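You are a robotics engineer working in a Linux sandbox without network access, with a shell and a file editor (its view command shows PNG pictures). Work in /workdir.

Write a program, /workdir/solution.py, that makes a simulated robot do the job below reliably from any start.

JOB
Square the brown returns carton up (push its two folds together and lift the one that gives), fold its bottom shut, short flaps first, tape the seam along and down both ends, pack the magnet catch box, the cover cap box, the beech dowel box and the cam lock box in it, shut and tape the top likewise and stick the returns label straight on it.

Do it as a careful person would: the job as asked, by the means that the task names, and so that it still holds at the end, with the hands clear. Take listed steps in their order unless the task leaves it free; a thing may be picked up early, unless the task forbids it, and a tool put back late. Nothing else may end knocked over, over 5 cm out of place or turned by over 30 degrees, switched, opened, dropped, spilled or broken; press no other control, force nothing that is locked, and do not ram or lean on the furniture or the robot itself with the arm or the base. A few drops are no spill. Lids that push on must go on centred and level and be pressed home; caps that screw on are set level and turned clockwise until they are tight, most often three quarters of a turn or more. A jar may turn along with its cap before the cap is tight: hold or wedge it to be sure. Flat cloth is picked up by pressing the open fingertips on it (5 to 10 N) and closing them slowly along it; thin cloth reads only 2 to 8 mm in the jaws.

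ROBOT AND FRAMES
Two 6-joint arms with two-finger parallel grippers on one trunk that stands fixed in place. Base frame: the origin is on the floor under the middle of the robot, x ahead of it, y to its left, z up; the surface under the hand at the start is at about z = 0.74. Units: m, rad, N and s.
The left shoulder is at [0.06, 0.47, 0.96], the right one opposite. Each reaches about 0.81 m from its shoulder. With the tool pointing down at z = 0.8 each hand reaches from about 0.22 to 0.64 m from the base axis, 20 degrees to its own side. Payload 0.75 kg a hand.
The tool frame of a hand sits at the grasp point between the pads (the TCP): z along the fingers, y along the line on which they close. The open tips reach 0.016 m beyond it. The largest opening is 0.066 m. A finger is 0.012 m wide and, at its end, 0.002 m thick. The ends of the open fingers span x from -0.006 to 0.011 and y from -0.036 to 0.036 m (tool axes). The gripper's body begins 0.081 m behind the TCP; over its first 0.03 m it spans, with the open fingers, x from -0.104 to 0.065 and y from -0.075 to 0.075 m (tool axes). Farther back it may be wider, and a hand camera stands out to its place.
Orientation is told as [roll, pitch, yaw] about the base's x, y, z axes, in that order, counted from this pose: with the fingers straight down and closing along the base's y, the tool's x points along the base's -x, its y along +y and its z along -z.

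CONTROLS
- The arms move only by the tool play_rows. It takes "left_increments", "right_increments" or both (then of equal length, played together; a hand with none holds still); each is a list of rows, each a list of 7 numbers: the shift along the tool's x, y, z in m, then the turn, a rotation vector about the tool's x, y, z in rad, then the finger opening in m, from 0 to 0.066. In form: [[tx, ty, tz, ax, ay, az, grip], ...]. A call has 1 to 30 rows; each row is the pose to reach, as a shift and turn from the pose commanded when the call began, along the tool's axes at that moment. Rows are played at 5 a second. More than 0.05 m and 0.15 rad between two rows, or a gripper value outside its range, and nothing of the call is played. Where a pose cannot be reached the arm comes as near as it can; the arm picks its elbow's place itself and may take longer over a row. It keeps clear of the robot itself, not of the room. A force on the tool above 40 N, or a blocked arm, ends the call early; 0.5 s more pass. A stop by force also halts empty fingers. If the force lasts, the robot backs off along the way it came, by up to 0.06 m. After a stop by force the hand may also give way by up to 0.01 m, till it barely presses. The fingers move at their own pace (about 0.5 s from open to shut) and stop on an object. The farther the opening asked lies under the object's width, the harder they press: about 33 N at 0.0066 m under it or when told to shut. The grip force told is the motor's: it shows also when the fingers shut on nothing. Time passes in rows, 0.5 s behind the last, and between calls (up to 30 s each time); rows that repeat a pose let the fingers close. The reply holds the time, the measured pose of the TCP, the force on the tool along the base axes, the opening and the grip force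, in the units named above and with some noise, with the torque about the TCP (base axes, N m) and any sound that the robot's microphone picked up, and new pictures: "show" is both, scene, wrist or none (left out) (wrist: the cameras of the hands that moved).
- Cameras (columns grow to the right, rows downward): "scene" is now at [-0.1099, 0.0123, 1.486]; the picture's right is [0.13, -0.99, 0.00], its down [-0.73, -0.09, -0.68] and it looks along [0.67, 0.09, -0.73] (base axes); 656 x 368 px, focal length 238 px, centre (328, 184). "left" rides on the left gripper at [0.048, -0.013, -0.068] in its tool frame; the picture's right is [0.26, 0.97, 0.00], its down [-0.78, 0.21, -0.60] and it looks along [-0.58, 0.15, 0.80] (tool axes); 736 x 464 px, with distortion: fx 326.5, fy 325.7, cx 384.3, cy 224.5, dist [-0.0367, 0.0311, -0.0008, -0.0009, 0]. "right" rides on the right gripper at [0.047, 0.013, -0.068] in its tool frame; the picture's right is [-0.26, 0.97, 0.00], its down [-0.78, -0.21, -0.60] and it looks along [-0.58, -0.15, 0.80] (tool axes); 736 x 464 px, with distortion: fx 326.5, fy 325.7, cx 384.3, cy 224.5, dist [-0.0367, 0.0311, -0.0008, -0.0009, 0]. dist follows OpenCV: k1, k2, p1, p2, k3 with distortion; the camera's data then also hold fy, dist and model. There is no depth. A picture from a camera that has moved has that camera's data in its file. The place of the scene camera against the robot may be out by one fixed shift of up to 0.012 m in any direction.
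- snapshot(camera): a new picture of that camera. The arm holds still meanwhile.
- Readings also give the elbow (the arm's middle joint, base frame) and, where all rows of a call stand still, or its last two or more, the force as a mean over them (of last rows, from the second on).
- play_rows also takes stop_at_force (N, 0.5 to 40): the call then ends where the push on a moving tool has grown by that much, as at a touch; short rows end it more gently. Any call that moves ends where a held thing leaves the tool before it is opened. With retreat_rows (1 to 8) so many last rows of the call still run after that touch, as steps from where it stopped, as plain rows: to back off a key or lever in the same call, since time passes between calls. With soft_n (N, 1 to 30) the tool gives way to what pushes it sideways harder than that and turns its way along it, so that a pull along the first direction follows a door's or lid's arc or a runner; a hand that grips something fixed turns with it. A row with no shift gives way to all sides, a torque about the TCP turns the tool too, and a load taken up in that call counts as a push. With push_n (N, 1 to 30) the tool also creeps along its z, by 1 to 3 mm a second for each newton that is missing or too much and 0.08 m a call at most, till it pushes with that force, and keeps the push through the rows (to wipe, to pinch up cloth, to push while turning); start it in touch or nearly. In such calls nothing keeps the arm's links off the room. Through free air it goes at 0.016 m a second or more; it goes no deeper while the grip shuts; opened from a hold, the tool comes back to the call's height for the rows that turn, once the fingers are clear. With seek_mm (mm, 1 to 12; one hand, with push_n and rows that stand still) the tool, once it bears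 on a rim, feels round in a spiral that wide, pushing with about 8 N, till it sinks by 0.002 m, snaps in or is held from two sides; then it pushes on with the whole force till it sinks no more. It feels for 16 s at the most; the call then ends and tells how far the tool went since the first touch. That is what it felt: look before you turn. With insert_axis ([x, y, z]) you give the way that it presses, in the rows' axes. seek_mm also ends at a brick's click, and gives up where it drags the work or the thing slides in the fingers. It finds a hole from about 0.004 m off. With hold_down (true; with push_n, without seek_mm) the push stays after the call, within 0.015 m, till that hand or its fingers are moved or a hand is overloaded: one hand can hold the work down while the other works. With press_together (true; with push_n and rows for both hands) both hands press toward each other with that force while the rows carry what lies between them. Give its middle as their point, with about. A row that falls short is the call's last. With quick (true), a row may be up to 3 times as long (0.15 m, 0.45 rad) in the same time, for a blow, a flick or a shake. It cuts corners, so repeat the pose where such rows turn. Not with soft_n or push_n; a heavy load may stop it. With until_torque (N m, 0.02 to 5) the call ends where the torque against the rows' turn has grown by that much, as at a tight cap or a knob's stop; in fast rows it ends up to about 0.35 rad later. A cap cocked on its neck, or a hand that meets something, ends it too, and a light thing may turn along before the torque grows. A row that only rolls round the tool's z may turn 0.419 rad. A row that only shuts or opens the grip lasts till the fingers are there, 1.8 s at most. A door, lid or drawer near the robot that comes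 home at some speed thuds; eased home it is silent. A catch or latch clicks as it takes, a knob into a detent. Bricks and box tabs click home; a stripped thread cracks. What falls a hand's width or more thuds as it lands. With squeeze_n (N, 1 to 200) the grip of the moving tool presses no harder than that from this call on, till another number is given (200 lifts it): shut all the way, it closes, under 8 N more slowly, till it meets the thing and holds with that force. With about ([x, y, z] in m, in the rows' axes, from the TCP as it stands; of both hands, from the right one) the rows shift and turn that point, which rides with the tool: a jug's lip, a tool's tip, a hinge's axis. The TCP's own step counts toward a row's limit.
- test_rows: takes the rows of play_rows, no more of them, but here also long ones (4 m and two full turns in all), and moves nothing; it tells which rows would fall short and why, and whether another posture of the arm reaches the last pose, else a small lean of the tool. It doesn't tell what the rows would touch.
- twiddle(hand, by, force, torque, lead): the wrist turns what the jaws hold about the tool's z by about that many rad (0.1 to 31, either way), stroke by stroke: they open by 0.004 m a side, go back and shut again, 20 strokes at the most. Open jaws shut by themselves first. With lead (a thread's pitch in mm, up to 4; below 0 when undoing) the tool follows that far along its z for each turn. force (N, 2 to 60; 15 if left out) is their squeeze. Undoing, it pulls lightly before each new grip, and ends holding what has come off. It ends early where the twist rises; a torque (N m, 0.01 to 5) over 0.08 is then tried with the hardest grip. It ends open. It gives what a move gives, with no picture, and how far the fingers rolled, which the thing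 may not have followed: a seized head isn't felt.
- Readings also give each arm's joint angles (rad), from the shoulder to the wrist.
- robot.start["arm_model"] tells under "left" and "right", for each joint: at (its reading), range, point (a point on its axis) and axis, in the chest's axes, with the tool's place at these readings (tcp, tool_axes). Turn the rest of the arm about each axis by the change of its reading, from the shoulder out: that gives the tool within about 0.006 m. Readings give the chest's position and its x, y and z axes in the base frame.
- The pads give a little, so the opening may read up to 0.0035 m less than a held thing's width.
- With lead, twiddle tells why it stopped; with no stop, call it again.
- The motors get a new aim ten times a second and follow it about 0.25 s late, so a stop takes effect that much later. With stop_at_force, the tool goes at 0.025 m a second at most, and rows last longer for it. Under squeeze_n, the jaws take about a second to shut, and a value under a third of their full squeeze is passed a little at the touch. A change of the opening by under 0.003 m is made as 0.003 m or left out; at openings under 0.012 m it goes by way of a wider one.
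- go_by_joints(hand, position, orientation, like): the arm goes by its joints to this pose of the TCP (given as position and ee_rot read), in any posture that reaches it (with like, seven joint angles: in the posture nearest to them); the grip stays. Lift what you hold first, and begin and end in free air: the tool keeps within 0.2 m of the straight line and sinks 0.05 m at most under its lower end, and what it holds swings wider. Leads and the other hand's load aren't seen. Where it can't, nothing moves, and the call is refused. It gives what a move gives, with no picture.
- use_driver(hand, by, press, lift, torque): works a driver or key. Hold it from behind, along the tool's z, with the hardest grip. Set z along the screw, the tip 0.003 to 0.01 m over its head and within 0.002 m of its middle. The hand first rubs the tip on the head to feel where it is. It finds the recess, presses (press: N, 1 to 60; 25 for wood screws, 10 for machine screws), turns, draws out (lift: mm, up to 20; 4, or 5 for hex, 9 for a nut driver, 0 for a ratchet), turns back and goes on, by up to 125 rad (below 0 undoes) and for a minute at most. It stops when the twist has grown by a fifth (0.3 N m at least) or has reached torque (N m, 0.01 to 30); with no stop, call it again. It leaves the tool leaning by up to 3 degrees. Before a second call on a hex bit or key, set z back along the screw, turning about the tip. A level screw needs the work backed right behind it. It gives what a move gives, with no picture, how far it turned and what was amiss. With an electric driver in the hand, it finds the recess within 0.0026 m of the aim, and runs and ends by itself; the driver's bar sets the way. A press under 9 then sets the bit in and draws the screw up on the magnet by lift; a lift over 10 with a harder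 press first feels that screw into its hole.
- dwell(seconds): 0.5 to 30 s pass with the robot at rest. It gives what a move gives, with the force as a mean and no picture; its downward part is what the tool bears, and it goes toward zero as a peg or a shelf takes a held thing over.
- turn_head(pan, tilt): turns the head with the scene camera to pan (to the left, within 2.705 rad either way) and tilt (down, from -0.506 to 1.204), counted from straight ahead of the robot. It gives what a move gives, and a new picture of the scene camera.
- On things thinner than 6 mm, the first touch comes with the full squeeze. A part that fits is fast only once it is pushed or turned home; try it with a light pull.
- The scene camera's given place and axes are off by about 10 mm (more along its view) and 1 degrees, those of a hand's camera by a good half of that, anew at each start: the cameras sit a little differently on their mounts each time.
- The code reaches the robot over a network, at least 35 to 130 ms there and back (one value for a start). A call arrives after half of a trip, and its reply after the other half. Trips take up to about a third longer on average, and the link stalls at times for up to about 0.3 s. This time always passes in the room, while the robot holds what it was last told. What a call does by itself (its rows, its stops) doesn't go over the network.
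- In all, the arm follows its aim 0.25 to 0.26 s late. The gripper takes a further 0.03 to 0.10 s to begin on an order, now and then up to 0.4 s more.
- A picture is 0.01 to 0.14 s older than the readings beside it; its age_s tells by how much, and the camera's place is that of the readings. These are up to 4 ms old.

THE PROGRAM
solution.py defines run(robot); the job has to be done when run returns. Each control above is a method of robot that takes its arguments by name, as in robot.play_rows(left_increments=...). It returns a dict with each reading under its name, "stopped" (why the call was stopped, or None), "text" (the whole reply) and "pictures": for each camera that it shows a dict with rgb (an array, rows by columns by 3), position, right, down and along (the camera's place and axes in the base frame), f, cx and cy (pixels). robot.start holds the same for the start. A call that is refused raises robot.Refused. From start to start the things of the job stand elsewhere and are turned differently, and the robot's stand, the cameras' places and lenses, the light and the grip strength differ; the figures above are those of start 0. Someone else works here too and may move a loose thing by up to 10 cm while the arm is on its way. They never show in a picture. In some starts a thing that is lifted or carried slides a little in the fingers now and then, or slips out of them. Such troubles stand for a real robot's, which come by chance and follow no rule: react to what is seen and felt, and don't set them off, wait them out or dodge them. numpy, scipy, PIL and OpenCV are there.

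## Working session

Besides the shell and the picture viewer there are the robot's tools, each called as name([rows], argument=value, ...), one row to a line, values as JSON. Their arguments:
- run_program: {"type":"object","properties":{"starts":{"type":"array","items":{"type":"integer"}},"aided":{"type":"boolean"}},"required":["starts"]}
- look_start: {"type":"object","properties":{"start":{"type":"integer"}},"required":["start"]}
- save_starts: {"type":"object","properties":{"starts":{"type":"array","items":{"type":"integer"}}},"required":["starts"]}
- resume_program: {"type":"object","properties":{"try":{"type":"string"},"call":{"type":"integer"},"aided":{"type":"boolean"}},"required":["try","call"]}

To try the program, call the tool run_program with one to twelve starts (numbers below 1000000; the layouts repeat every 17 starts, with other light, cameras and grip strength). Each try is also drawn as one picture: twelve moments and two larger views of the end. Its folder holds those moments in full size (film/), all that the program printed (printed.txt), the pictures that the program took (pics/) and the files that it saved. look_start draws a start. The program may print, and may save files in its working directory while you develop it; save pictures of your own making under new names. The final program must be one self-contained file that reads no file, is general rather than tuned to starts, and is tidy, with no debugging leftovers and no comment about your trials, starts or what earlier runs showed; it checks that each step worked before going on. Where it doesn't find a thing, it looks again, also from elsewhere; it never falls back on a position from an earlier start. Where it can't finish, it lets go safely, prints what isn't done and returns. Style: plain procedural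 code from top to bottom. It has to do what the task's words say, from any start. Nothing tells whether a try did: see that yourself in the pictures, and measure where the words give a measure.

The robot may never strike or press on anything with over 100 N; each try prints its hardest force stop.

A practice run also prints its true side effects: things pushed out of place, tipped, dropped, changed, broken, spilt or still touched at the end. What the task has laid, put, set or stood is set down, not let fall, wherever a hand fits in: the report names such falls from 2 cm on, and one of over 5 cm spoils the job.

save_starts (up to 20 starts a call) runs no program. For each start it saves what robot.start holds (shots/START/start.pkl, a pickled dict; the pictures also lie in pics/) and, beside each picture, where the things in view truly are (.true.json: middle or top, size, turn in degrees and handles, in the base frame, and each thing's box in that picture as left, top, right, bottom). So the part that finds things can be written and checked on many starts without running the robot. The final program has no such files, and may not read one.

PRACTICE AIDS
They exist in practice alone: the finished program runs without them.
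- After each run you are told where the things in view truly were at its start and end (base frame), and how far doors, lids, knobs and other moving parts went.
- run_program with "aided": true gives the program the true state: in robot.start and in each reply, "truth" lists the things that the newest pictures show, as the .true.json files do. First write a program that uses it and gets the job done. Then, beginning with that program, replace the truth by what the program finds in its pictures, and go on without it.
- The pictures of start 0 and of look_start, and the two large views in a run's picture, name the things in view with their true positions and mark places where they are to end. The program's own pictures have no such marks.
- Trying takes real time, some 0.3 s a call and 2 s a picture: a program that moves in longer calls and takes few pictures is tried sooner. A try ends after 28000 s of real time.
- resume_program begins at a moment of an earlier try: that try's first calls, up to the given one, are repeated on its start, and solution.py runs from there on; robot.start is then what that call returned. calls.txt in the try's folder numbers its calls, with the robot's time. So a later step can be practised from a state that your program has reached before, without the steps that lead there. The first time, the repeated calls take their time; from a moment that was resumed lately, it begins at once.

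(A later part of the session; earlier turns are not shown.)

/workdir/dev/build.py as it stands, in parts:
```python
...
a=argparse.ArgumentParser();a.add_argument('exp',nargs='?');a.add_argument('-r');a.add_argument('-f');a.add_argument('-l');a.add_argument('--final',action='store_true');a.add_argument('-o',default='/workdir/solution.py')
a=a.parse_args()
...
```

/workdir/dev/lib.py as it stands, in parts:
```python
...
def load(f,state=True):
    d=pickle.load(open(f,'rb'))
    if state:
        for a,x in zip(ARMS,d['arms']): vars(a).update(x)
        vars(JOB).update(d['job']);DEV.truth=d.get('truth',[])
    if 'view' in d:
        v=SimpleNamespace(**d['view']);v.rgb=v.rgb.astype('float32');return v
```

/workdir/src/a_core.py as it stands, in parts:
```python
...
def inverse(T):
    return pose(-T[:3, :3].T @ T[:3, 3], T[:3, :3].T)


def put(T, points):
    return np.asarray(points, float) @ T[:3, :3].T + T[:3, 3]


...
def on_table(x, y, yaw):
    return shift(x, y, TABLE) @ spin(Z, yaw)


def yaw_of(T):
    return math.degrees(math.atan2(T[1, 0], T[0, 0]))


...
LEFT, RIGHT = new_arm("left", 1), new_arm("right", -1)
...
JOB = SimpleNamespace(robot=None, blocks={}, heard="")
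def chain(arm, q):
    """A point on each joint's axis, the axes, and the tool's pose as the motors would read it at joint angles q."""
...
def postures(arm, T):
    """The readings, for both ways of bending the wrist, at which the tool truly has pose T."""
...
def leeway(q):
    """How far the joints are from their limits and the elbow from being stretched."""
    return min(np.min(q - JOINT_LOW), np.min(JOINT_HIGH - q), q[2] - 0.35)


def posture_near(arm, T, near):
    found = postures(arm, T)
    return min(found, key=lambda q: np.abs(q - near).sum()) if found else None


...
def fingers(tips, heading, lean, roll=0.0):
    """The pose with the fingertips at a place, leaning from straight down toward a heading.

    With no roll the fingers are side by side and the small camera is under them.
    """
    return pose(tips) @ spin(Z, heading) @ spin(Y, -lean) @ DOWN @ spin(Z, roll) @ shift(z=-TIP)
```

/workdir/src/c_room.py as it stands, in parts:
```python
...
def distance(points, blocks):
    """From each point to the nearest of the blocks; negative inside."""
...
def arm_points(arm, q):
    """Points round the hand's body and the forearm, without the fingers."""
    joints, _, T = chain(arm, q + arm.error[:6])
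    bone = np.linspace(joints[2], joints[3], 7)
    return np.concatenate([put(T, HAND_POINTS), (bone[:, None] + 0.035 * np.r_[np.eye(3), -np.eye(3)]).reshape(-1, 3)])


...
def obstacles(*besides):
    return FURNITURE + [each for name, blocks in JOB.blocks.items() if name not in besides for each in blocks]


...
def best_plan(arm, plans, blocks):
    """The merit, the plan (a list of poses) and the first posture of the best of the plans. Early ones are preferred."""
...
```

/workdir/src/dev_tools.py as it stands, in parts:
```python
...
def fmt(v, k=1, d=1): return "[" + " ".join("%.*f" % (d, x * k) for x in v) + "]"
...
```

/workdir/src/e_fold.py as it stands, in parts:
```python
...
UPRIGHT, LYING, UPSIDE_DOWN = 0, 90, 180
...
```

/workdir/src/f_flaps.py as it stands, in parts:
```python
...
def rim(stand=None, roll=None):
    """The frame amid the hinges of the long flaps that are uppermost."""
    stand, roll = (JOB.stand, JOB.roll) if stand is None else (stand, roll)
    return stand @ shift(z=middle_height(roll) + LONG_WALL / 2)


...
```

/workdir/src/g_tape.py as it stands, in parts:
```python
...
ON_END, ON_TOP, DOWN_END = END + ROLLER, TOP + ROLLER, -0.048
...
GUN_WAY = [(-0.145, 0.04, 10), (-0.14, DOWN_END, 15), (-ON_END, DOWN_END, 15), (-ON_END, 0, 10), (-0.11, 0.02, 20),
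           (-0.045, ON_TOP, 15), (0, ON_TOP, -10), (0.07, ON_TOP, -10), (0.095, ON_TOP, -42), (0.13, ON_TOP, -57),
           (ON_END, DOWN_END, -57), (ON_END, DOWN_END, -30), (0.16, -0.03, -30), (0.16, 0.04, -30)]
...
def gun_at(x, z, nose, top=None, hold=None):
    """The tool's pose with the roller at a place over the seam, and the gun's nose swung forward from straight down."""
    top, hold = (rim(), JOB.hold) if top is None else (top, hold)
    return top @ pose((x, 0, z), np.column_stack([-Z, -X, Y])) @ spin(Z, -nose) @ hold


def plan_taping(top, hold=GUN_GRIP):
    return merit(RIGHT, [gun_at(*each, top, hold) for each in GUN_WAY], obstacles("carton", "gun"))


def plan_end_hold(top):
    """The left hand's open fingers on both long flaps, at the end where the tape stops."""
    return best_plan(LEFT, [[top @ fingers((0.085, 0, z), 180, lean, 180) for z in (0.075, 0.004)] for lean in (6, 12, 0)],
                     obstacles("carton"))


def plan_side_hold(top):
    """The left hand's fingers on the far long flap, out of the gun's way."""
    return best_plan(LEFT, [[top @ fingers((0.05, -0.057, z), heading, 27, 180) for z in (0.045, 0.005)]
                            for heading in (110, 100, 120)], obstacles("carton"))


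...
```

```bash
cd /workdir && cat src/h_pack.py src/i_label.py src/dev_tools.py dev/w5.py dev/lib.py dev/fake.py dev/build.py; ls src
```

```text
# ---------------------------------------------------------------- packing

# A box's frame lies under its middle, with x along its length. On its top is a white sticker with a coloured count.
BOX, STICKER, BOARD = vec(0.072, 0.048, 0.036), vec(0.0284, 0.0151), vec(0.2, 0.19, 0.009)
BOX_LOW, BOX_HIGH = BOX * (-0.5, -0.5, 0), BOX * (0.5, 0.5, 1)
BOX_GRIP = fingers((0, 0, BOX[2] - 0.012), 0, 18)
BOX_INKS = {"magnet catch box": (0.8, -0.33, -0.47), "cover cap box": (-0.7, 0.0, 0.7),
            "beech dowel box": (-0.5, 0.8, -0.3), "cam lock box": (0.6, 0.2, -0.8)}
FLOOR = 0.007

# The boxes lie two by two about the carton's middle, where the short flaps can swing down past them.
SLOTS = [(-1, -1), (1, -1), (-1, 1), (1, 1)]


def sight_box(view, box, sizes=(0.01, 0.01, 0.005, 0.004, 0.004, 0.2), reach=0.007, least=0.6):
    """Fits the sticker of a box. Gives the box's pose, or None."""
    top, share = fit_rigid(view, -hue(view), box @ shift(z=BOX[2]), rectangle(-STICKER, STICKER), sizes, reach, 0.1)
    log("    box", fmt(twist_of(inverse(box) @ top @ shift(z=-BOX[2])), 1000), "%.2f" % share)  #D
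    return top @ shift(z=-BOX[2]) if share > least else None


def ink_of(view, box):
    """The colour of the print on a box's sticker, against its paper."""
    pixels = project(view, put(box, corners((*-0.85 * STICKER, BOX[2]), (*0.85 * STICKER, BOX[2]), 30)[::30]))
    tints = np.log(np.stack([np.nan_to_num(sample(view.rgb[..., k], pixels)) for k in range(3)], axis=1) + 12)
    tints -= tints.mean(axis=1, keepdims=True)
    tints -= np.median(tints, axis=0)
    return unit(tints[np.argsort(np.linalg.norm(tints, axis=1))[-70:]].mean(axis=0))


def boxes_in(view, centre, height):
    """The boxes that show with their tops at about a height, each with the name that its print tells."""
    tone = hue(view)
    parts = [((tone > 0.12) & (tone < 0.62), within(STICKER)), (tone > 0.7, within(STICKER + 0.001, 0.006))]
    boxes = [sight_box(view, top @ shift(z=-BOX[2]), (0.01, 0.01, 0.008, 0.03, 0.03, 0.2), 0.004, 0.8)
             for score, top in spot(view, parts, centre, 0.22, height, 0.002, range(-90, 90, 6), 5) if score > 0.6]
    inks = [(ink_of(view, box), box) for box in boxes if box is not None]
    for ink, box in inks: log("    ink", fmt(ink, 1, 2), fmt(box[:3, 3], 1, 3))  #D
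    return {max(BOX_INKS, key=lambda name: ink @ unit(BOX_INKS[name])): box for ink, box in inks}


def survey_boxes(names, place):
    """Finds the named boxes about a place, and notes all others that show."""
    for attempt in range(6):
        view = look_at(LEFT, vec(*place[:2], TABLE + 0.04), 0.36 + 0.02 * attempt, attempt)
        found = boxes_in(view, place[:2], TABLE + BOX[2] + 0.008) if view else {}
        for name, box in found.items():
            JOB.boxes[name], JOB.blocks[name] = box, [block(box, BOX_LOW, BOX_HIGH)]
        names = [name for name in names if name not in found]
        if not names:
            return
    raise Trouble(f"the {names[0]} is not to be seen")


def way_into(stand, slot, tilt):
    """A box's poses from above the flaps to against a long wall, and down along it.

    It pushes the carton a little way, so that it is sure to lie against the wall: the two rows only just fit.
    """
    along, across = slot
    x, tilt = 0.033 * along, -along * tilt
    stops = [(0, 0.015, 0.195, 25), (0, 0.024, 0.11, 15), (0.3 * x, 0.028, 0.058, tilt), (x, 0.032, 0.054, tilt),
             (x, 0.046, 0.054, tilt), (x, 0.0455, 0.03, tilt), (x, 0.0455, FLOOR + 0.002, tilt)]
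    return [stand @ shift(x, across * y, z) @ spin(Y, tilted) @ spin(Z, 90 * across) for x, y, z, tilted in stops]


def plan_packing(stand, slot, hold=BOX_GRIP):
    return best_plan(LEFT, [[box @ hold for box in way_into(stand, slot, tilt)] for tilt in (8, 6, 11, 4)], FURNITURE)


def box_in_hand(hold):
    """The tool's pose in the frame of the box that it holds."""
    view = look(LEFT)
    if abs(LEFT.width - BOX[1]) > 0.005:
        raise Lost("the box is not between the fingers")
    tool = view.camera @ inverse(eye_in_tool(LEFT))
    box = sight_box(view, tool @ inverse(hold), (0.01, 0.002, 0.005, 0.02, 0.15, 0.03))
    return hold if box is None else inverse(box) @ tool


def pick_box(name, just_seen):
    """Glare may hide the sticker from close by; a box that was just seen twice in one place is then taken there."""
    stops = [raised(BOX_GRIP, z) for z in (0.07, 0.03)]
    boxes = [JOB.boxes[name] @ spin(Z, turn) for turn in (0, 180)]
    plan, posture = choose(LEFT, [[box @ T for T in (*stops, BOX_GRIP)] for box in boxes], obstacles(), "the " + name)
    LEFT.grip = OPEN
    swing(LEFT, plan[0], posture)
    close_in(LEFT, plan[-1] @ inverse(BOX_GRIP), BOX_GRIP,
             lambda view, box: either(sight_box(view, box), box if just_seen else None), stops)
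    set_grip(LEFT, 0.0, squeeze_n=18)
    del JOB.blocks[name]
    LEFT.held, LEFT.load = put(inverse(BOX_GRIP), corners(BOX_LOW, BOX_HIGH)), (0.08, np.zeros(3))
    move(LEFT, raised(LEFT.goal, 0.06))
    return box_in_hand(BOX_GRIP)


def put_box(slot, hold):
    """Lowers the held box into its slot. Gives where it was set down."""
    see_carton()
    score, plan, posture = plan_packing(JOB.stand, slot)
    log("   packing", round(score, 2))  #D
    if score <= 0:
        raise Trouble("the left arm finds no way into the carton")
    boxes = [T @ inverse(BOX_GRIP) for T in plan]
    swing(LEFT, plan[0], posture)
    move(LEFT, plan[1], boxes[2] @ hold, speed=0.08)
    for farther in (0.0, 0.005, 0.01):
        hold, wall = box_in_hand(hold), pose(farther * slot[1] * JOB.stand[:3, 1])
        move(LEFT, boxes[3] @ hold, speed=0.04)
        settle(LEFT)
        move(LEFT, wall @ boxes[4] @ hold, speed=0.02)
        peek("wall")  #D
        move(LEFT, *[wall @ boxes[5] @ hold] * 2, speed=0.03)
        if (LEFT.pose @ inverse(box_in_hand(hold)) - boxes[5])[2, 3] < 0.007:
            break
        move(LEFT, boxes[3] @ hold, speed=0.04)
    else:
        raise Trouble("a box does not go down into the carton")
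    move(LEFT, wall @ boxes[6] @ hold, speed=0.03)
    set_grip(LEFT, BOX[1] + 0.004)
    empty_hand(LEFT)
    move(LEFT, wall @ plan[5], plan[3], speed=0.05)
    move(LEFT, *plan[2::-1])
    return wall @ boxes[6]


def pack_box(name, slot):
    steady = False
    for _ in range(6):
        try:
            JOB.boxes[name] = put_box(slot, pick_box(name, steady))
            return
        except Lost as why:
            log("   LOST", why)  #D
            before = JOB.boxes[name][:3, 3]
            place = LEFT.pose[:3, 3] if len(LEFT.held) else before
            empty_hand(LEFT)
            survey_boxes([name], place)
            steady = np.linalg.norm(JOB.boxes[name][:3, 3] - before) < 0.005
    raise Trouble(f"the {name} cannot be held")


def plan_closing_up(stand, side):
    """The merit, plan, posture and arm for open fingers to push the two boxes at one end toward the middle."""
    end = stand @ spin(Z, 90 - 90 * side)
    stops = ((0.066, 0.2), (0.066, 0.12), (0.069, 0.052), (0.075, 0.036), (0.059, 0.036))
    plans = [[end @ fingers((x, 0, z), 0, *stance) for x, z in stops] for stance in ((25, 0), (22, 180))]
    return max(((*best_plan(arm, plans, FURNITURE), arm) for arm in ARMS), key=lambda each: each[0])


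def close_up_boxes():
    """Pushes the boxes together, so that the short flaps can swing down past them."""
    for side in (1, -1):
        see_carton()
        score, plan, posture, arm = plan_closing_up(JOB.stand, side)
        log("   closing up", arm.name, round(score, 2))  #D
        if score <= 0:
            raise Trouble("the arms find no way into the carton")
        park(RIGHT if arm is LEFT else LEFT)
        arm.grip = OPEN
        swing(arm, plan[0], posture)
        move(arm, *plan[1:3], speed=0.08)
        settle(arm)
        move(arm, *plan[3:], plan[-1], speed=0.02)
        peek("closed", arm)  #D
        move(arm, *plan[2::-1], speed=0.1)
        park(arm)


# ---------------------------------------------------------------- the label

# The label's frame lies at its middle, with x from the end that hangs over the feeder's edge to the other end.
LABEL, LABEL_HEIGHT = vec(0.057, 0.038), 0.075
FEEDER_LOW, FEEDER_HIGH = vec(-0.034, -0.06, -LABEL_HEIGHT), vec(0.086, 0.06, 0)


def whiteness(view):
    return cv2.GaussianBlur(view.rgb, (0, 0), 0.7).min(axis=-1)


def spot_label(view, centre, half):
    """Likely poses of the label, to a centimetre, by its white paper on the dark feeder."""
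    light = whiteness(view)
    level = 0.55 * np.percentile(light, 97)
    parts = [(light > level, within(LABEL - 0.003)), (light < level, within(LABEL + 0.002, 0.012)),
             (view.rgb.max(axis=-1) < 0.8 * level + 16, lambda u, v: within(LABEL + 0.002, 0.016)(u, v) & (u > -0.02))]
    found = spot(view, parts, centre, half, TABLE + LABEL_HEIGHT, 0.003, range(-75, 76, 3), 3)
    log("    label spot", [round(float(f[0]), 2) for f in found])  #D
    return [label for score, label in found if score > 0.75]


def sight_label(view, label, sizes=(0.01, 0.01, 0.002, 0.003, 0.003, 0.1), least=0.6):
    found, share = fit_rigid(view, whiteness(view), label, rectangle(-LABEL, LABEL), sizes, 0.006, 20)
    log("    label", fmt(twist_of(inverse(label) @ found), 1000), "%.2f" % share)  #D
    return found if share > least else None


def find_label():
    JOB.label = find(RIGHT, "label", spot_label, sight_label, 0 * X, JOB.label)
    JOB.blocks["feeder"] = [block(JOB.label, FEEDER_LOW, FEEDER_HIGH)]

# ---------------------------------------------------------------- development only
import pickle, time, base64, zlib, traceback
DEV = SimpleNamespace(calls=0, truth=[], n=0, log=None, tag="", clock=0.0, quiet=False, rows=[], names=[])
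def log(*a):
    if DEV.log is None: DEV.log = open("log.txt", "w")
    print(*a, file=DEV.log, flush=True)
class Counted:
    def __init__(s, robot): s._r = robot
    def __getattr__(s, name):
        a = getattr(s._r, name)
        if name in ("start", "Refused"): return a
        def call(**kw):
            r = a(**kw)
            DEV.calls += 1
            if isinstance(r, dict):
                if r.get("truth") and name == "snapshot": DEV.truth = r["truth"]
                DEV.clock = r.get("clock", DEV.clock)
            return r
        return call
def fmt(v, k=1, d=1): return "[" + " ".join("%.*f" % (d, x * k) for x in v) + "]"
def trace(arms, reply):
    extra = [l for l in reply["text"].split("\n") if l and "joints allow" not in l and not l.startswith(("left_", "right_", "clock", "chest", "head", "stops so", "truth", "pictures"))]
    for arm in arms:
        e = twist_of(pose(-arm.goal[:3, 3]) @ arm.pose @ inverse(pose((0, 0, 0), arm.goal[:3, :3])))
        log("    %d %s p%s e%s r%s f%s w%.1f q%s" % (DEV.calls, arm.name[0], fmt(put(arm.pose, TIP * Z), 1, 3), fmt(e[:3], 1000), fmt(np.degrees(e[3:])), fmt(arm.force, 1, 0), arm.width * 1000, fmt(arm.q, 1, 1)))
        c = postures_as_read(arm, arm.sent) if postures(arm, pose(arm.error[6:9]) @ arm.sent) else arm.q
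        DEV.rows.append((DEV.calls, arm.name, arm.q, arm.aim, c, arm.force, arm.torque, arm.drag.copy(), arm.push.copy(), arm.load))
    if extra or reply["stopped"]: log("    !!", reply["stopped"], "|".join(extra)[:300])
def angles(tr):
    K, phi, flaps = true_carton()
    where = "" if K is None else "K%s x%s z%s" % (fmt(K[:3, 3], 1, 3), fmt(K[:3, 0], 1, 2), fmt(K[:3, 2], 1, 2))
    return "%s phi=%.1f " % (where, phi) + " ".join("%s=%.0f" % kv for kv in sorted(flaps.items()) if abs(kv[1]) > 1.5)
def keep(view, name):
    DEV.n += 1
    file = "v%03d%s_%s" % (DEV.n, name[0], DEV.tag)
    with open(file + ".pkl", "wb") as f:
        v = dict(vars(view)); v["rgb"] = view.rgb.astype(np.uint8)
        pickle.dump({"view": v, "pic": v, "truth": DEV.truth, "arms": [dict(vars(a)) for a in ARMS], "job": {k: x for k, x in vars(JOB).items() if k != "robot"}}, f)
    log(" ", file, "t=%.0f" % DEV.clock, angles(DEV.truth) if name == "scene" else "")
def peek(tag, arm=None):
    old, DEV.tag = DEV.tag, tag
    v = look(arm); DEV.tag = old
    return v
def true(name):
    for t in DEV.truth:
        if t["name"] in (name, ("brown returns carton " + name).strip()): return t
def true_carton():
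    """Tube frame (x to the left wall, y to the back wall, z to the top), wall angle, flap angles."""
    w = true("left wall") or true("right wall")
    phi = w["now"] if w else (180 - true("back wall")["now"] if true("back wall") else 90)
    s = vec(-math.cos(math.radians(phi)), math.sin(math.radians(phi)), 0); n = vec(s[1], -s[0], 0)
    mid = {"front": (-0.075 * s, -Y, 0.0505), "back": (0.075 * s, Y, 0.0505), "left": (0.105 * X, n, 0.047), "right": (-0.105 * X, -n, 0.047)}
    A, B, flaps = [], [], {}
    for k, (c, out, h) in mid.items():
        t = true("" if k == "front" else k + " wall")
        if t and "centre" in t: A.append(c + 0.002 * out); B.append(t["centre"])
        for e, sg in (("top", 1), ("bottom", -1)):
            t = true("%s %s flap" % (k, e))
            if t:
                p = c + 0.002 * out + sg * h * Z; f = math.radians(t["now"]); flaps[k[0] + e[0]] = t["now"]
                A += [p, p + 0.038 * (sg * math.cos(f) * Z - math.sin(f) * out)]; B += [t["pivot"], t["centre"]]
    if len(A) < 4: return None, phi, flaps
    A, B = np.array(A), np.array(B, float)
    u, _, vt = np.linalg.svd((B - B.mean(0)).T @ (A - A.mean(0))); R = u @ np.diag([1, 1, np.linalg.det(u @ vt)]) @ vt
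    return pose(B.mean(0) - R @ A.mean(0), R), phi, flaps
def true_flat():
    K, phi, _ = true_carton()
    c = put(K, 0.075 * vec(math.cos(math.radians(phi)), -math.sin(math.radians(phi)), 0))
    return on_table(c[0], c[1], yaw_of(K) - 90)
def checkpoint(name):
    DEV.tag = name
    log("==", name, "call", DEV.calls, "t=%.0f" % DEV.clock, "real %.0f" % (time.time() - DEV.t0))
    with open("ck_%s.pkl" % name, "wb") as f:
        pickle.dump({"name": name, "truth": DEV.truth, "calls": DEV.calls, "arms": [dict(vars(a)) for a in ARMS], "job": {k: v for k, v in vars(JOB).items() if k != "robot"}}, f)
def dev_run(robot, steps):
    DEV.t0 = time.time()
    robot = Counted(robot)
    names = [s.__name__ for s in steps]
    if RESUME:
        ck = pickle.loads(zlib.decompress(base64.b64decode(RESUME)))
        for a, d in zip(ARMS, ck["arms"]): vars(a).update(d)
        vars(JOB).update(ck["job"]); JOB.robot = robot; DEV.calls = ck["calls"]; DEV.truth = ck.get("truth", [])
        steps = steps[names.index(FIRST or ck["name"]):]
    else:
        begin(robot)
    try:
        for s in steps:
            checkpoint(s.__name__)
            s()
            if s.__name__ == LAST: break
        checkpoint("end")
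    except Exception:
        tb = traceback.format_exc().strip().split("\n"); log("FAILED", tb[-1], [l.split(", ", 1)[1] for l in tb if l.startswith("  File")][-6:]); print("FAILED", tb[-1])
    with open("rows.pkl", "wb") as f: pickle.dump(DEV.rows, f)
def spy(arm, eye, target, low=0.79):
    best = None
    for h in range(0, 360, 15):
        T = aiming(arm, np.array(eye, float), target, h) @ np.eye(4)
        for roll in range(0, 360, 15):
            T = aiming(arm, np.array(eye, float), target, h); room, q = best_posture(arm, [T])
            z = min(put(T, p)[2] for p in ((0, 0.04, 0.016), (0, -0.04, 0.016), (0, 0.075, -0.09), (0, -0.075, -0.09), (-0.104, 0, -0.12), (0, 0, -0.2)))
            if z > low and room > 0.05 and (best is None or min(room, 0.3) + z > best[0]): best = (min(room, 0.3) + z, T, q)
            break
    if best is None: raise Trouble("no spy pose")
    swing(arm, best[1], best[2])
def true_stand():
    K, phi, _ = true_carton()
    x = K[:3, 0] if JOB.stand[:3, 0] @ K[:3, 0] > 0 else -K[:3, 0]
    return on_table(K[0, 3], K[1, 3], math.degrees(math.atan2(x[1], x[0])))
def true_things():
    JOB.blocks = getattr(JOB, "blocks", {})
    for t in DEV.truth:
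        key = {"label feeder": "feeder", "returns board": "board", "red tape gun": "gun"}.get(t["name"], t["name"] if t["name"].endswith(" box") else None)
        if key: s = t["size"]; JOB.blocks[key] = [block(on_table(*t["centre"][:2], t["yaw"]), (-s[0] / 2, -s[1] / 2, 0), (s[0] / 2, s[1] / 2, t["foot_top_z"][1] - TABLE))]
def compare_carton(stand, skew, flaps, share):
    K, phi, fl = true_carton()
    text = "    carton (%.3f %.3f %.1f) skew %.1f flaps %s share %.2f" % (*stand[:2, 3], yaw_of(stand), skew, fmt(flaps[int(JOB.roll == 180)], 1, 0), share)
    if K is not None: text += " ERR %s %.1f skew %.1f" % (fmt((stand - K)[:2, 3], 1000), wrap(yaw_of(stand) - yaw_of(K), 180), phi - 90)
    log(text)
def gun_true():
    t = true("red tape gun")
    return pose(t["centre"]) @ spin(Z, t["yaw"]) @ shift(0.0343 + 0.1074, 0.008 - 0.0624)
def things():
    JOB.label = None; find_label(); find_gun(); park(RIGHT); log("label", JOB.label[:3, 3], yaw_of(JOB.label), true("returns label"))
def pinch():
    L = JOB.label
    def way(tilt, roll):
        g = fingers((0.013 - LABEL[0], 0, 0), 0, 90 - tilt, roll)
        return [L @ shift(*d) @ g for d in ((-0.04, 0, 0.012), (-0.02, 0, 0.003), (0, 0, 0), (0.008, 0, 0.02), (0.03, 0, 0.075), (0.035, 0, 0.14))]
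    plan, posture = choose(RIGHT, [way(t, r) for t in (28, 33) for r in (90, -90)], obstacles("feeder"), "the label")
    spy(LEFT, put(L, (-0.03, 0.2, 0.14)), put(L, (0, 0, 0.03)), 0.88)
    RIGHT.grip = 0.024; swing(RIGHT, plan[0], posture); peek("pre", RIGHT)
    move(RIGHT, *plan[1:3], speed=0.04); settle(RIGHT); peek("at", RIGHT); peek("at", LEFT)
    set_grip(RIGHT, 0.0); peek("shut", LEFT)
    for T in plan[3:]:
        move(RIGHT, T, speed=0.03); peek("peel", LEFT); log([(t["name"], t["centre"], t.get("yaw"), t.get("tilt"), t.get("foot_top_z")) for t in DEV.truth if "label" in t["name"]])
    peek("held", RIGHT)
def run(robot): dev_run(robot, [close_up_boxes, fold_short_flaps, fold_long_flaps, things, tape_seam, pinch])
"""exec this to get the program's functions offline"""
import glob,pickle,sys
exec(''.join(open(f).read() for f in sorted(glob.glob('/workdir/src/?_*.py')))+open('/workdir/src/dev_tools.py').read())
DEV.log=sys.stdout
def load(f,state=True):
    d=pickle.load(open(f,'rb'))
    if state:
        for a,x in zip(ARMS,d['arms']): vars(a).update(x)
        vars(JOB).update(d['job']);DEV.truth=d.get('truth',[])
    if 'view' in d:
        v=SimpleNamespace(**d['view']);v.rgb=v.rgb.astype('float32');return v
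"""A kinematic stand-in for the robot: arms go where they are aimed. Reports the least clearances."""
import time
CLOCK=[0.0]
def fake_send(arms,tracks,**o):
    CLOCK[0]+=0.2*len(tracks[0])+0.6
    for a,t in zip(arms,tracks): a.sent=t[-1]; a.q=a.aim; a.pose=tool_at(a,a.q); a.width=a.grip
send=fake_send
def go_by_joints(arm,q): pass
def peek(*a): pass
def take(r): pass
JOB.robot=SimpleNamespace(dwell=lambda **k:None)
def see_carton(loose=1): note_carton(JOB.stand,JOB.roll); return 0.0
def see_gun_in_hand(): pass
"""build.py exp.py [-r ck.pkl] [-f first] [-l last]: dev build;  build.py --final: the clean program"""
import argparse,glob,pickle,base64,zlib,re
a=argparse.ArgumentParser();a.add_argument('exp',nargs='?');a.add_argument('-r');a.add_argument('-f');a.add_argument('-l');a.add_argument('--final',action='store_true');a.add_argument('-o',default='/workdir/solution.py')
a=a.parse_args()
parts=[f for f in sorted(glob.glob('/workdir/src/?_*.py'))]
s=''.join(open(f).read() for f in parts)
if a.final:
    s=''.join(l for l in s.splitlines(True) if not l.rstrip().endswith('#D'))
    s=re.sub(r'\n{4,}','\n\n\n',s).rstrip()+'\n'
else:
    ck=''
    if a.r:
        b=open(a.r,'rb').read();ck=base64.b64encode(zlib.compress(b)).decode();print('resume',a.r.split('/')[-2],'call',pickle.loads(b)['calls'])
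    s+=open('/workdir/src/dev_tools.py').read()+'RESUME, FIRST, LAST = %r, %r, %r\n'%(ck,a.f,a.l)
    s+=open(a.exp).read() if a.exp else 'def run(robot): dev_run(robot, [s for s, _ in STEPS])\n'
compile(s,'solution.py','exec');open(a.o,'w').write(s)
a_core.py
b_see.py
c_room.py
d_find.py
dev_tools.py
e_fold.py
f_flaps.py
g_tape.py
h_pack.py
i_label.py
```

```bash
cd /workdir && cat > dev/t18.py <<'E'
exec(open('/workdir/dev/lib.py').read())
load('runs/067_start3/ck_tape_seam.pkl')
print(JOB.blocks.keys(), JOB.stand[:3,3], yaw_of(JOB.stand))
def why(arm,poses,blocks):
    for start in postures(arm,poses[0]):
        q=start;out=[]
        for T in poses:
            q=posture_near(arm,T,q)
            if q is None: out.append('none');break
            out.append('q%s lee %.2f clr %.3f'%(fmt(q,1,2),leeway(q),distance(arm_points(arm,q),blocks).min()))
        print(out)
top=rim()
why(LEFT,[top @ fingers((0.085, 0, z), 180, 6, 180) for z in (0.075, 0.004)],obstacles('carton'))
for roll in (UPRIGHT,UPSIDE_DOWN):
  for place in [(0.388,0.006,127),(0.37,-0.015,133),(0.38,-0.05,135),(0.38,-0.08,135),(0.40,-0.05,135)]:
    top=rim(on_table(*place),roll)
    print(roll,place,round(plan_end_hold(top)[0],2),round(plan_side_hold(top)[0],2),round(plan_taping(top)[0],2))
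E
python3 dev/t18.py
```

```text
dict_keys(['carton', 'gun', 'board', 'feeder']) [0.38807781 0.00591391 0.74      ] 127.05985344374918
['q[0.96 0.39 1.46 0.01 1.15 -3.08] lee -0.03 clr 0.207', 'q[0.96 0.48 1.57 0.01 0.95 -3.08] lee -0.03 clr 0.141']
['q[0.96 0.39 1.46 3.15 -1.21 0.06] lee -0.09 clr 0.207', 'q[0.96 0.48 1.57 3.15 -1.02 0.06] lee -0.09 clr 0.141']
0 (0.388, 0.006, 127) -0.18 1.0 0.58
0 (0.37, -0.015, 133) 0.45 1.0 0.7
0 (0.38, -0.05, 135) 0.64 1.0 0.73
0 (0.38, -0.08, 135) 0.73 1.0 0.74
0 (0.4, -0.05, 135) 0.52 1.0 0.73
180 (0.388, 0.006, 127) -0.19 1.0 1.0
180 (0.37, -0.015, 133) 0.43 1.0 1.0
180 (0.38, -0.05, 135) 0.62 1.0 1.0
180 (0.38, -0.08, 135) 0.7 1.0 1.0
180 (0.4, -0.05, 135) 0.5 1.0 1.0
```

```bash
cd /workdir && python3 - <<'E'
import re
s=open('src/g_tape.py').read()
s=s.replace('''    return best_plan(LEFT, [[top @ fingers((0.085, 0, z), 180, lean, 180) for z in (0.075, 0.004)] for lean in (6, 12, 0)],
                     obstacles("carton"))''','''    return best_plan(LEFT, [[top @ fingers((0.085, 0, z), 180, 6, roll) for z in (0.075, 0.004)]
                            for roll in (180, 170, 190, 162, 198)], obstacles("carton"))''')
open('src/g_tape.py','w').write(s)
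E
python3 dev/t18.py | tail -10 | head -3; python3 dev/build.py dev/w5.py -r runs/067_start3/ck_tape_seam.pkl
```

```text
0 (0.388, 0.006, 127) 0.85 1.0 0.58
0 (0.37, -0.015, 133) 1.0 1.0 0.7
0 (0.38, -0.05, 135) 1.0 1.0 0.73
resume 067_start3 call 586
```

resume_program(try="067_start3", call=586, aided=true)

```text
start 3: the program ran to its end; ended at 1012 s after 65 calls; force stops 0; side effects: returns front top is still touched; returns gun is still touched; picture: runs/068_start3/film.png
truly, at the start (base frame, m): brown returns carton middle [0.41, 0.005, 0.742], turned -90.0 degrees; magnet catch box middle [0.447, 0.315, 0.767], turned 159.0 degrees; brown returns carton inside top [0.365, 0.005, 0.818], turned -90.0 degrees; cover cap box middle [0.35, 0.353, 0.767], turned 159.0 degrees; beech dowel box middle [0.412, 0.225, 0.767], turned 159.0 degrees; cam lock box middle [0.315, 0.263, 0.767], turned 159.0 degrees; returns label middle [0.514, -0.335, 0.815], turned -90.0 degrees; returns board middle [0.381, 0.289, 0.744], turned 159.0 degrees; brown returns carton back bottom flap middle [0.321, -0.145, 0.751], turned to 0.0 degrees (shut 90.0, open 0.0); brown returns carton front bottom flap middle [0.321, 0.005, 0.742], turned to 0.0 degrees (shut 90.0, open 0.0); brown returns carton back wall middle [0.41, -0.145, 0.751], turned to 178.0 degrees (shut 90.0, open 0.0); brown returns carton left bottom flap middle [0.325, 0.035, 0.748], turned to 0.0 degrees (shut 90.0, open 0.0); brown returns carton left wall middle [0.41, 0.035, 0.748], turned to 2.0 degrees (shut 90.0, open 0.0); brown returns carton back top flap middle [0.499, -0.145, 0.751], turned to 0.0 degrees (shut 90.0, open 0.0); brown returns carton front top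 flap middle [0.499, 0.005, 0.742], turned to 0.0 degrees (shut 90.0, open 0.0); brown returns carton left top flap middle [0.495, 0.035, 0.748], turned to 0.0 degrees (shut 90.0, open 0.0)
truly, at the end (base frame, m): beech dowel box middle [0.371, -0.04, 0.764], turned 37.0 degrees; cam lock box middle [0.312, 0.264, 0.767], turned 157.0 degrees; returns label middle [0.514, -0.335, 0.815], turned -90.0 degrees; brown returns carton front top flap middle [0.416, 0.029, 0.843], turned to 90.5 degrees (shut 90.0, open 0.0); red tape gun middle [0.274, 0.152, 0.931], turned -61.0 degrees; brown returns carton left top flap middle [0.346, 0.059, 0.835], turned to 95.5 degrees (shut 90.0, open 0.0); brown returns carton left wall middle [0.322, 0.089, 0.792], turned to 88.2 degrees (shut 90.0, open 0.0); brown returns carton back top flap middle [0.357, -0.021, 0.843], turned to 90.1 degrees (shut 90.0, open 0.0); brown returns carton left bottom flap middle [0.346, 0.059, 0.745], turned to 89.7 degrees (shut 90.0, open 0.0); brown returns carton right top flap middle [0.427, -0.052, 0.837], turned to 92.7 degrees (shut 90.0, open 0.0); brown returns carton back bottom flap middle [0.357, -0.021, 0.742], turned to 90.0 degrees (shut 90.0, open 0.0); brown returns carton back wall middle [0.326, -0.044, 0.792], turned to 91.8 degrees (shut 90.0, open 0.0); brown returns carton right bottom flap middle [0.427, -0.052, 0.745], turned to 89.7 degrees (shut 90.0, open 0.0); brown returns carton right wall middle [0.45, -0.082, 0.792], turned to 88.2 degrees (shut 90.0, open 0.0); returns board middle [0.381, 0.289, 0.744], turned 159.0 degrees; leaflet middle [0.82, -0.03, 0.873], turned -90.0 degrees
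truly, parts that move: brown returns carton back bottom flap turns from 90 (shut) to 0 (open) degrees: 0 at the start, 0 to 90.3 on the way, 90 at the end; brown returns carton front bottom flap turns from 90 (shut) to 0 (open) degrees: 0 at the start, 0 to 90.2 on the way, 90.1 at the end; brown returns carton back wall turns from 90 (shut) to 0 (open) degrees: 178 at the start, 91.8 to 178 on the way, 91.8 at the end; brown returns carton left bottom flap turns from 90 (shut) to 0 (open) degrees: 0 at the start, 0 to 90 on the way, 89.7 at the end; brown returns carton left wall turns from 90 (shut) to 0 (open) degrees: 2 at the start, 2 to 88.2 on the way, 88.2 at the end; brown returns carton back top flap turns from 90 (shut) to 0 (open) degrees: 0 at the start, -37.7 to 90.5 on the way, 90.1 at the end; brown returns carton front top flap turns from 90 (shut) to 0 (open) degrees: 0 at the start, -36.9 to 90.6 on the way, 90.5 at the end; brown returns carton left top flap turns from 90 (shut) to 0 (open) degrees: 0 at the start, -0.6 to 154.7 on the way, 95.5 at the end
FAILED <run_path>.Trouble: stopped in row 6 (right hand): the arm was blocked; the commanded pose is now the measured one
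```

```bash
cd /workdir && cat dev/lg; grep -v "^    [0-9]* [lr] p" runs/068_start3/log.txt | cut -c1-200 | tail -60; tail -8 runs/068_start3/log.txt | cut -c1-220
```

```text
#!/bin/bash
# lg run [from-step] [width]
sed -n "/^== ${2:-.}/,\$p" /workdir/runs/$1*/log.txt | cut -c1-${3:-150}
  v003s_tape_seam t=937 K[0.387 0.003 0.792] x[-0.60 0.80 0.00] z[-0.00 -0.00 1.00] phi=88.2 bb=90 bt=88 ft=90 lb=90 lt=92 rb=90 rt=93
    carton (0.388 0.005 127.5) skew -2.0 flaps [90 90 90 90] share 0.93 ERR [1.1 2.0] 0.4 skew -1.8
   taping 0.55
    route 2 -0.002 [-0.007  0.036]
  v004r_tape_seam t=946 
    gun [-2.3 1.8 -3.6 52.1 29.7 4.2] 0.42
  R [-126 0 -48] off [-0.6 -0.7 6.0] pull 0.0 aside 0.0 w21.6 e5 -1 
  R [-126 0 -48] off [-1.4 0.2 4.3] pull 1.8 aside 0.2 w21.6 e5 -2 
  R [-126 0 -48] off [-3.1 0.5 3.2] pull 3.1 aside 0.1 w21.6 e5 -1 
    !! None heard: rip
  R [-121 0 -48] off [3.4 1.2 5.5] pull 0.0 aside 0.0 w21.6 e5 47  rip
  R [-121 0 -34] off [5.4 3.1 -1.1] pull 1.0 aside -0.3 w21.8 e5 39  
  R [-121 0 -18] off [6.4 1.1 3.0] pull 1.3 aside -1.1 w21.8 e5 50  
    !! None heard: rip
  R [-126 0 -18] off [2.5 0.1 5.1] pull 0.4 aside -1.4 w21.6 e5 -5   rip
    !! None heard: snap
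  R [-126 0 -48] off [-0.9 -0.9 5.5] pull 0.0 aside -1.4 w21.6 e5 -8   rip snap
  R [-126 0 -48] off [-3.0 1.0 -1.8] pull 1.6 aside -1.2 w21.6 e5 -9   rip snap
    !! None heard: rip
  R [-121 0 -48] off [5.3 -0.0 1.5] pull 0.0 aside -1.4 w21.8 e5 51 p snap rip
    !! None heard: snap, rip
  R [-121 0 -34] off [7.0 0.6 1.7] pull 1.0 aside -1.4 w22.0 e5 42  snap, rip
  R [-121 0 -18] off [7.2 -1.2 2.3] pull 0.5 aside -1.6 w22.0 e5 50  snap, rip
  R [-121 0 -2] off [7.4 -0.6 0.1] pull -0.2 aside -1.3 w22.0 e5 19 ap  snap, 
  R [-119 0 10] off [5.8 1.2 -2.5] pull -0.2 aside -1.1 w22.0 e5 33 ap  snap, 
  R [-113 0 20] off [7.5 -1.1 2.7] pull 0.5 aside -1.4 w22.0 e5 15 ap  snap, 
  R [-95 0 22] off [7.5 0.0 -0.1] pull 2.0 aside -1.1 w21.6 e5 1 ap  snap, 
    !! None heard: rip
  R [-92 0 17] off [-2.2 1.1 -8.7] pull -0.3 aside -1.2 w22.4 e5 -56 snap,  rip
    !! None heard: rip
  R [-70 0 14] off [1.9 0.6 -5.5] pull 0.4 aside -1.4 w23.2 e5 -61 ,  rip rip
    !! None heard: rip
  R [-45 0 14] off [-2.2 -0.3 -4.4] pull -0.2 aside -1.6 w23.2 e5 -63 ip rip rip
  v005s_top t=968 K[0.386 0.004 0.792] x[-0.60 0.80 0.00] z[0.00 -0.00 1.00] phi=88.2 bb=90 bt=90 ft=90 lb=90 lt=95 rb=90 rt=93
    !! None heard: rip, rip
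  R [-20 0 14] off [0.1 -4.8 3.9] pull 0.5 aside -1.5 w23.6 e5 -13 p rip, rip
    !! None heard: rip
  R [10 0 14] off [1.4 -1.9 2.8] pull 0.5 aside -0.3 w23.4 e5 -26 p, rip rip
    !! None heard: rip
  R [40 0 14] off [-0.5 -3.0 3.6] pull 0.0 aside 0.2 w23.4 e5 -14 ip rip rip
    !! None heard: rip
  R [70 0 14] off [2.2 -2.4 4.1] pull 0.2 aside 0.9 w23.4 e5 -15 ip rip rip
  R [90 0 14] off [3.5 -0.3 7.2] pull -0.5 aside 1.5 w22.0 e5 -12 ip rip rip
  R [95 0 14] off [-5.6 -1.4 5.6] pull -1.5 aside 1.6 w21.6 e5 25 ip rip rip
  R [103 0 14] off [-3.9 -1.5 4.7] pull 0.2 aside 1.9 w21.6 e5 44 ip rip rip
  R [115 0 16] off [9.0 4.5 -2.7] pull 1.3 aside 2.3 w21.6 e5 -16 ip rip rip
  R [130 0 14] off [-3.3 1.2 0.5] pull -1.4 aside 1.2 w21.6 e5 -21 ip rip rip
  R [130 0 0] off [0.3 1.9 -0.9] pull 0.3 aside 0.9 w21.6 e5 -11 ip rip rip
  R [128 0 -12] off [0.8 0.8 0.3] pull 0.0 aside 0.4 w21.6 e5 -10 ip rip rip
  R [121 0 -14] off [-1.7 1.3 -3.7] pull 0.1 aside 0.2 w21.6 e5 -18 ip rip rip
  R [121 0 -30] off [-1.3 0.9 8.6] pull -1.0 aside -0.1 w21.6 e5 -19 ip rip rip
  R [121 0 -30] off [-1.3 1.3 -2.2] pull 1.6 aside -0.3 w21.6 e5 -10 ip rip rip
  R [121 0 -48] off [-1.0 -0.1 -0.8] pull 0.9 aside -0.7 w21.6 e5 -28 ip rip rip
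  v006s_b t=1005 K[0.386 0.004 0.792] x[-0.60 0.80 0.00] z[0.00 -0.00 1.00] phi=88.2 bb=90 bt=90 ft=90 lb=90 lt=96 rb=90 rt=93
  R [121 0 -48] off [-1.6 3.1 -8.8] pull 0.7 aside -0.7 w21.6 e5 -17 ip rip rip
  R [121 0 -48] off [-1.9 0.7 1.7] pull -1.9 aside -1.4 w21.6 e5 -33 ip rip rip
    !! None heard: snap
  R [121 0 -48] off [-0.9 -0.2 2.3] pull -1.4 aside -1.6 w21.6 e5 -35 p rip snap
    !! stopped in row 6 (right hand): the arm was blocked; the commanded pose is now the measured one stopped in row 6 (right hand): the arm was blocked; the commanded pose is now the measured one
FAILED <run_path>.Trouble: stopped in row 6 (right hand): the arm was blocked; the commanded pose is now the measured one ['line 1839, in dev_run', 'line 1543, in tape_seam', 'line 1517, in cut_tape',
  R [121 0 -48] off [-1.9 0.7 1.7] pull -1.9 aside -1.4 w21.6 e5 -33 ip rip rip
    649 r p[0.266 0.170 0.957] e[-1.2 0.6 1.1] r[-0.5 -0.6 0.3] f[-2 14 -10] w21.6 q[1.5 0.8 1.4 1.1 -1.0 -1.5]
    !! None heard: snap
  R [121 0 -48] off [-0.9 -0.2 2.3] pull -1.4 aside -1.6 w21.6 e5 -35 p rip snap
    650 r p[0.257 0.183 0.959] e[1.7 -2.2 3.1] r[0.2 0.4 -0.2] f[-1 -11 -1] w21.6 q[1.5 0.8 1.3 1.1 -1.0 -1.5]
    651 r p[0.258 0.184 0.953] e[0.4 2.7 -99.8] r[-5.0 1.8 -0.1] f[0 1 -2] w21.6 q[1.5 0.8 1.3 1.2 -0.9 -1.5]
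    !! stopped in row 6 (right hand): the arm was blocked; the commanded pose is now the measured one stopped in row 6 (right hand): the arm was blocked; the commanded pose is now the measured one
FAILED <run_path>.Trouble: stopped in row 6 (right hand): the arm was blocked; the commanded pose is now the measured one ['line 1839, in dev_run', 'line 1543, in tape_seam', 'line 1517, in cut_tape', 'line 274, in move'
```

View /workdir/runs/068_start3/film.png

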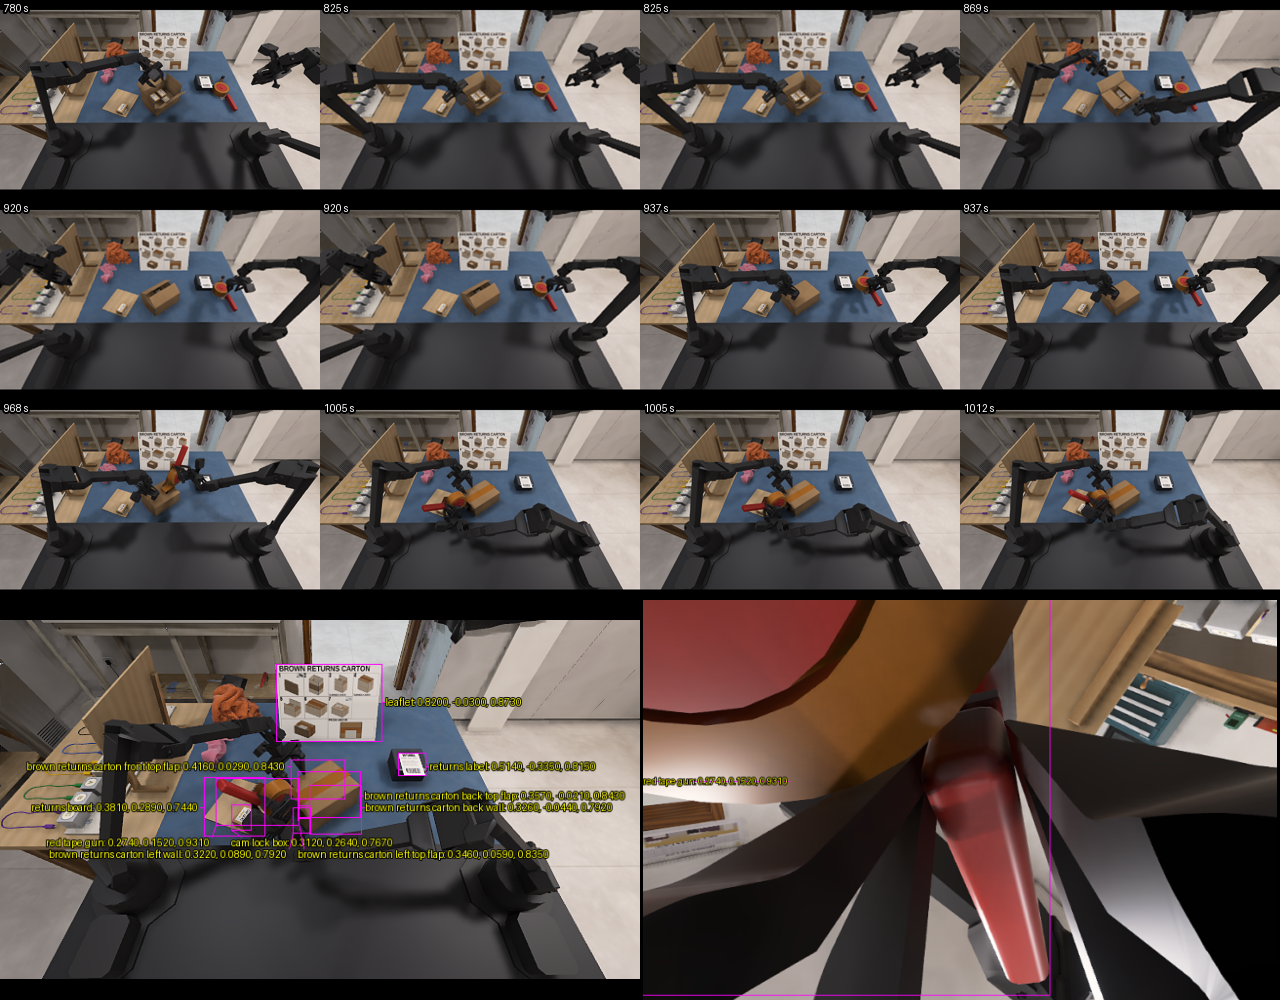

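```bash
cd /workdir && for r in 046 047 048 049 050 051; do echo "-- $r"; grep -n -B1 "heard" runs/${r}*/log.txt | cut -c1-130 | head -8; done; cat > dev/t19.py <<'E'
exec(open('/workdir/dev/lib.py').read())
load('runs/068_start3/v006s_b.pkl')
j,_,T=chain(LEFT,LEFT.q+LEFT.error[:6]);print(j.round(3))
bones=np.r_[np.linspace(j[0],j[2],20),np.linspace(j[2],j[3],20),np.linspace(j[3],T[:3,3],10)]
for w in [(ON_END,DOWN_END,-57),(ON_END,DOWN_END,-38),(ON_END+.02,DOWN_END,-38),*GUN_WAY[-2:]]:
    T=gun_at(*w);q=posture_near(RIGHT,T,RIGHT.q)
    tail=put(T@inverse(JOB.hold),(-0.295,0.035,0))
    d=np.linalg.norm(bones-tail,axis=1);pts=arm_points(RIGHT,q)
    dd=np.linalg.norm(bones[:,None]-pts[None],axis=2)
    print(w,tail.round(3),d.min().round(3),d.argmin(),dd.min().round(3),q.round(2))
E
python3 dev/t19.py; tail -5 runs/068_start3/calls.txt | cut -c1-400
```

```text
-- 046
19-    212 r p[0.493 -0.143 1.073] e[-9.9 13.7 -2.2] r[-2.5 -2.4 2.6] f[5 -2 -11] w21.6 q[0.5 0.0 2.0 2.4 0.4 0.6]
20:    !! None heard: rip
-- 047
14-    222 r p[0.473 -0.127 1.093] e[6.8 -6.6 -23.1] r[-5.0 -0.0 -0.6] f[11 2 -5] w22.4 q[0.7 -0.0 2.0 2.8 0.2 0.2]
15:    !! None heard: rip
-- 048
58-    209 r p[0.489 -0.140 1.074] e[2.6 -0.9 -24.8] r[-2.8 2.1 -0.3] f[6 -6 1] w24.4 q[0.6 0.1 2.1 -0.3 -0.7 0.3]
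59:    !! None heard: rip
-- 049
55-    218 r p[0.535 -0.189 1.047] e[0.0 2.2 -5.4] r[0.0 1.1 0.3] f[4 -3 -11] w21.6 q[0.4 0.2 2.1 -0.5 -0.9 0.7]
56:    !! None heard: rip
-- 050
4-    221 r p[0.523 -0.178 1.087] e[0.5 -0.3 -2.0] r[1.0 1.4 -0.1] f[5 -3 -10] w21.8 q[0.4 0.1 2.1 -0.6 -0.7 0.7]
5:    !! None heard: rip
--
12-    225 r p[0.508 -0.166 1.107] e[2.6 -5.3 0.3] r[-0.7 -0.4 -0.7] f[11 -1 1] w21.8 q[0.5 0.0 2.1 -0.5 -0.6 0.6]
13:    !! None heard: rip
-- 051
4-    221 r p[0.523 -0.178 1.087] e[0.5 -0.3 -2.0] r[1.0 1.4 -0.1] f[5 -3 -10] w21.8 q[0.4 0.1 2.1 -0.6 -0.7 0.7]
5:    !! None heard: rip
--
16-    228 r p[0.528 -0.182 1.086] e[3.3 -1.2 -7.3] r[-0.8 0.4 -0.6] f[1 -2 10] w22.8 q[0.4 0.1 2.0 -0.6 -0.7 0.9]
17:    !! None heard: rip
--
19-    229 r p[0.501 -0.158 1.090] e[1.7 -3.1 -3.4] r[0.1 1.0 -0.6] f[6 1 4] w22.8 q[0.5 0.1 2.1 -0.4 -0.6 0.7]
20:    !! None heard: rip
[[0.06  0.47  0.96 ]
 [0.06  0.47  0.96 ]
 [0.242 0.331 1.163]
 [0.456 0.167 1.032]
 [0.456 0.167 1.032]
 [0.456 0.167 1.032]]
(0.121, -0.048, -57) [0.175 0.283 0.985] 0.141 11 0.198 [ 1.54  0.98  1.13  1.19 -0.99 -1.89]
(0.121, -0.048, -38) [0.22  0.224 1.049] 0.128 26 0.18 [ 1.48  0.8   1.38  1.09 -0.98 -1.45]
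(0.141, -0.048, -38) [0.208 0.24  1.049] 0.129 25 0.189 [ 1.51  0.85  1.29  1.14 -0.98 -1.52]
(0.16, -0.03, -30) [0.219 0.225 1.086] 0.109 25 0.196 [ 1.5   0.79  1.31  1.16 -0.96 -1.42]
(0.16, 0.04, -30) [0.219 0.225 1.156] 0.099 23 0.207 [ 1.5   0.68  1.25  1.27 -0.9  -1.61]
647 1006.8 s play_rows
648 1008.0 s play_rows
649 1009.1 s play_rows
650 1010.6 s play_rows
651 1012.4 s play_rows
```

```bash
cd /workdir && grep -n snapshot runs/068_start3/calls.txt | tail -2; ls runs/068_start3/film | tail -3; sed -i 's|pickle.dump({"view": v, "pic": v, "truth"|pickle.dump({"view": v, "name": DEV.tag, "calls": DEV.calls, "truth"|' src/dev_tools.py; python3 - <<'E'
s=open('/workdir/dev/build.py').read()
s=s.replace("b=open(a.r,'rb').read();","d=pickle.load(open(a.r,'rb'));d.pop('view',0);d.pop('pic',0);d.setdefault('calls',a.c);d.setdefault('name','');b=pickle.dumps(d);").replace("a.add_argument('-l');","a.add_argument('-l');a.add_argument('-c',type=int);")
open('/workdir/dev/build.py','w').write(s)
E
```

```text
623:623 968.0 s snapshot
646:646 1005.4 s snapshot
09_1005s.png
10_1005s.png
11_1012s.png
```

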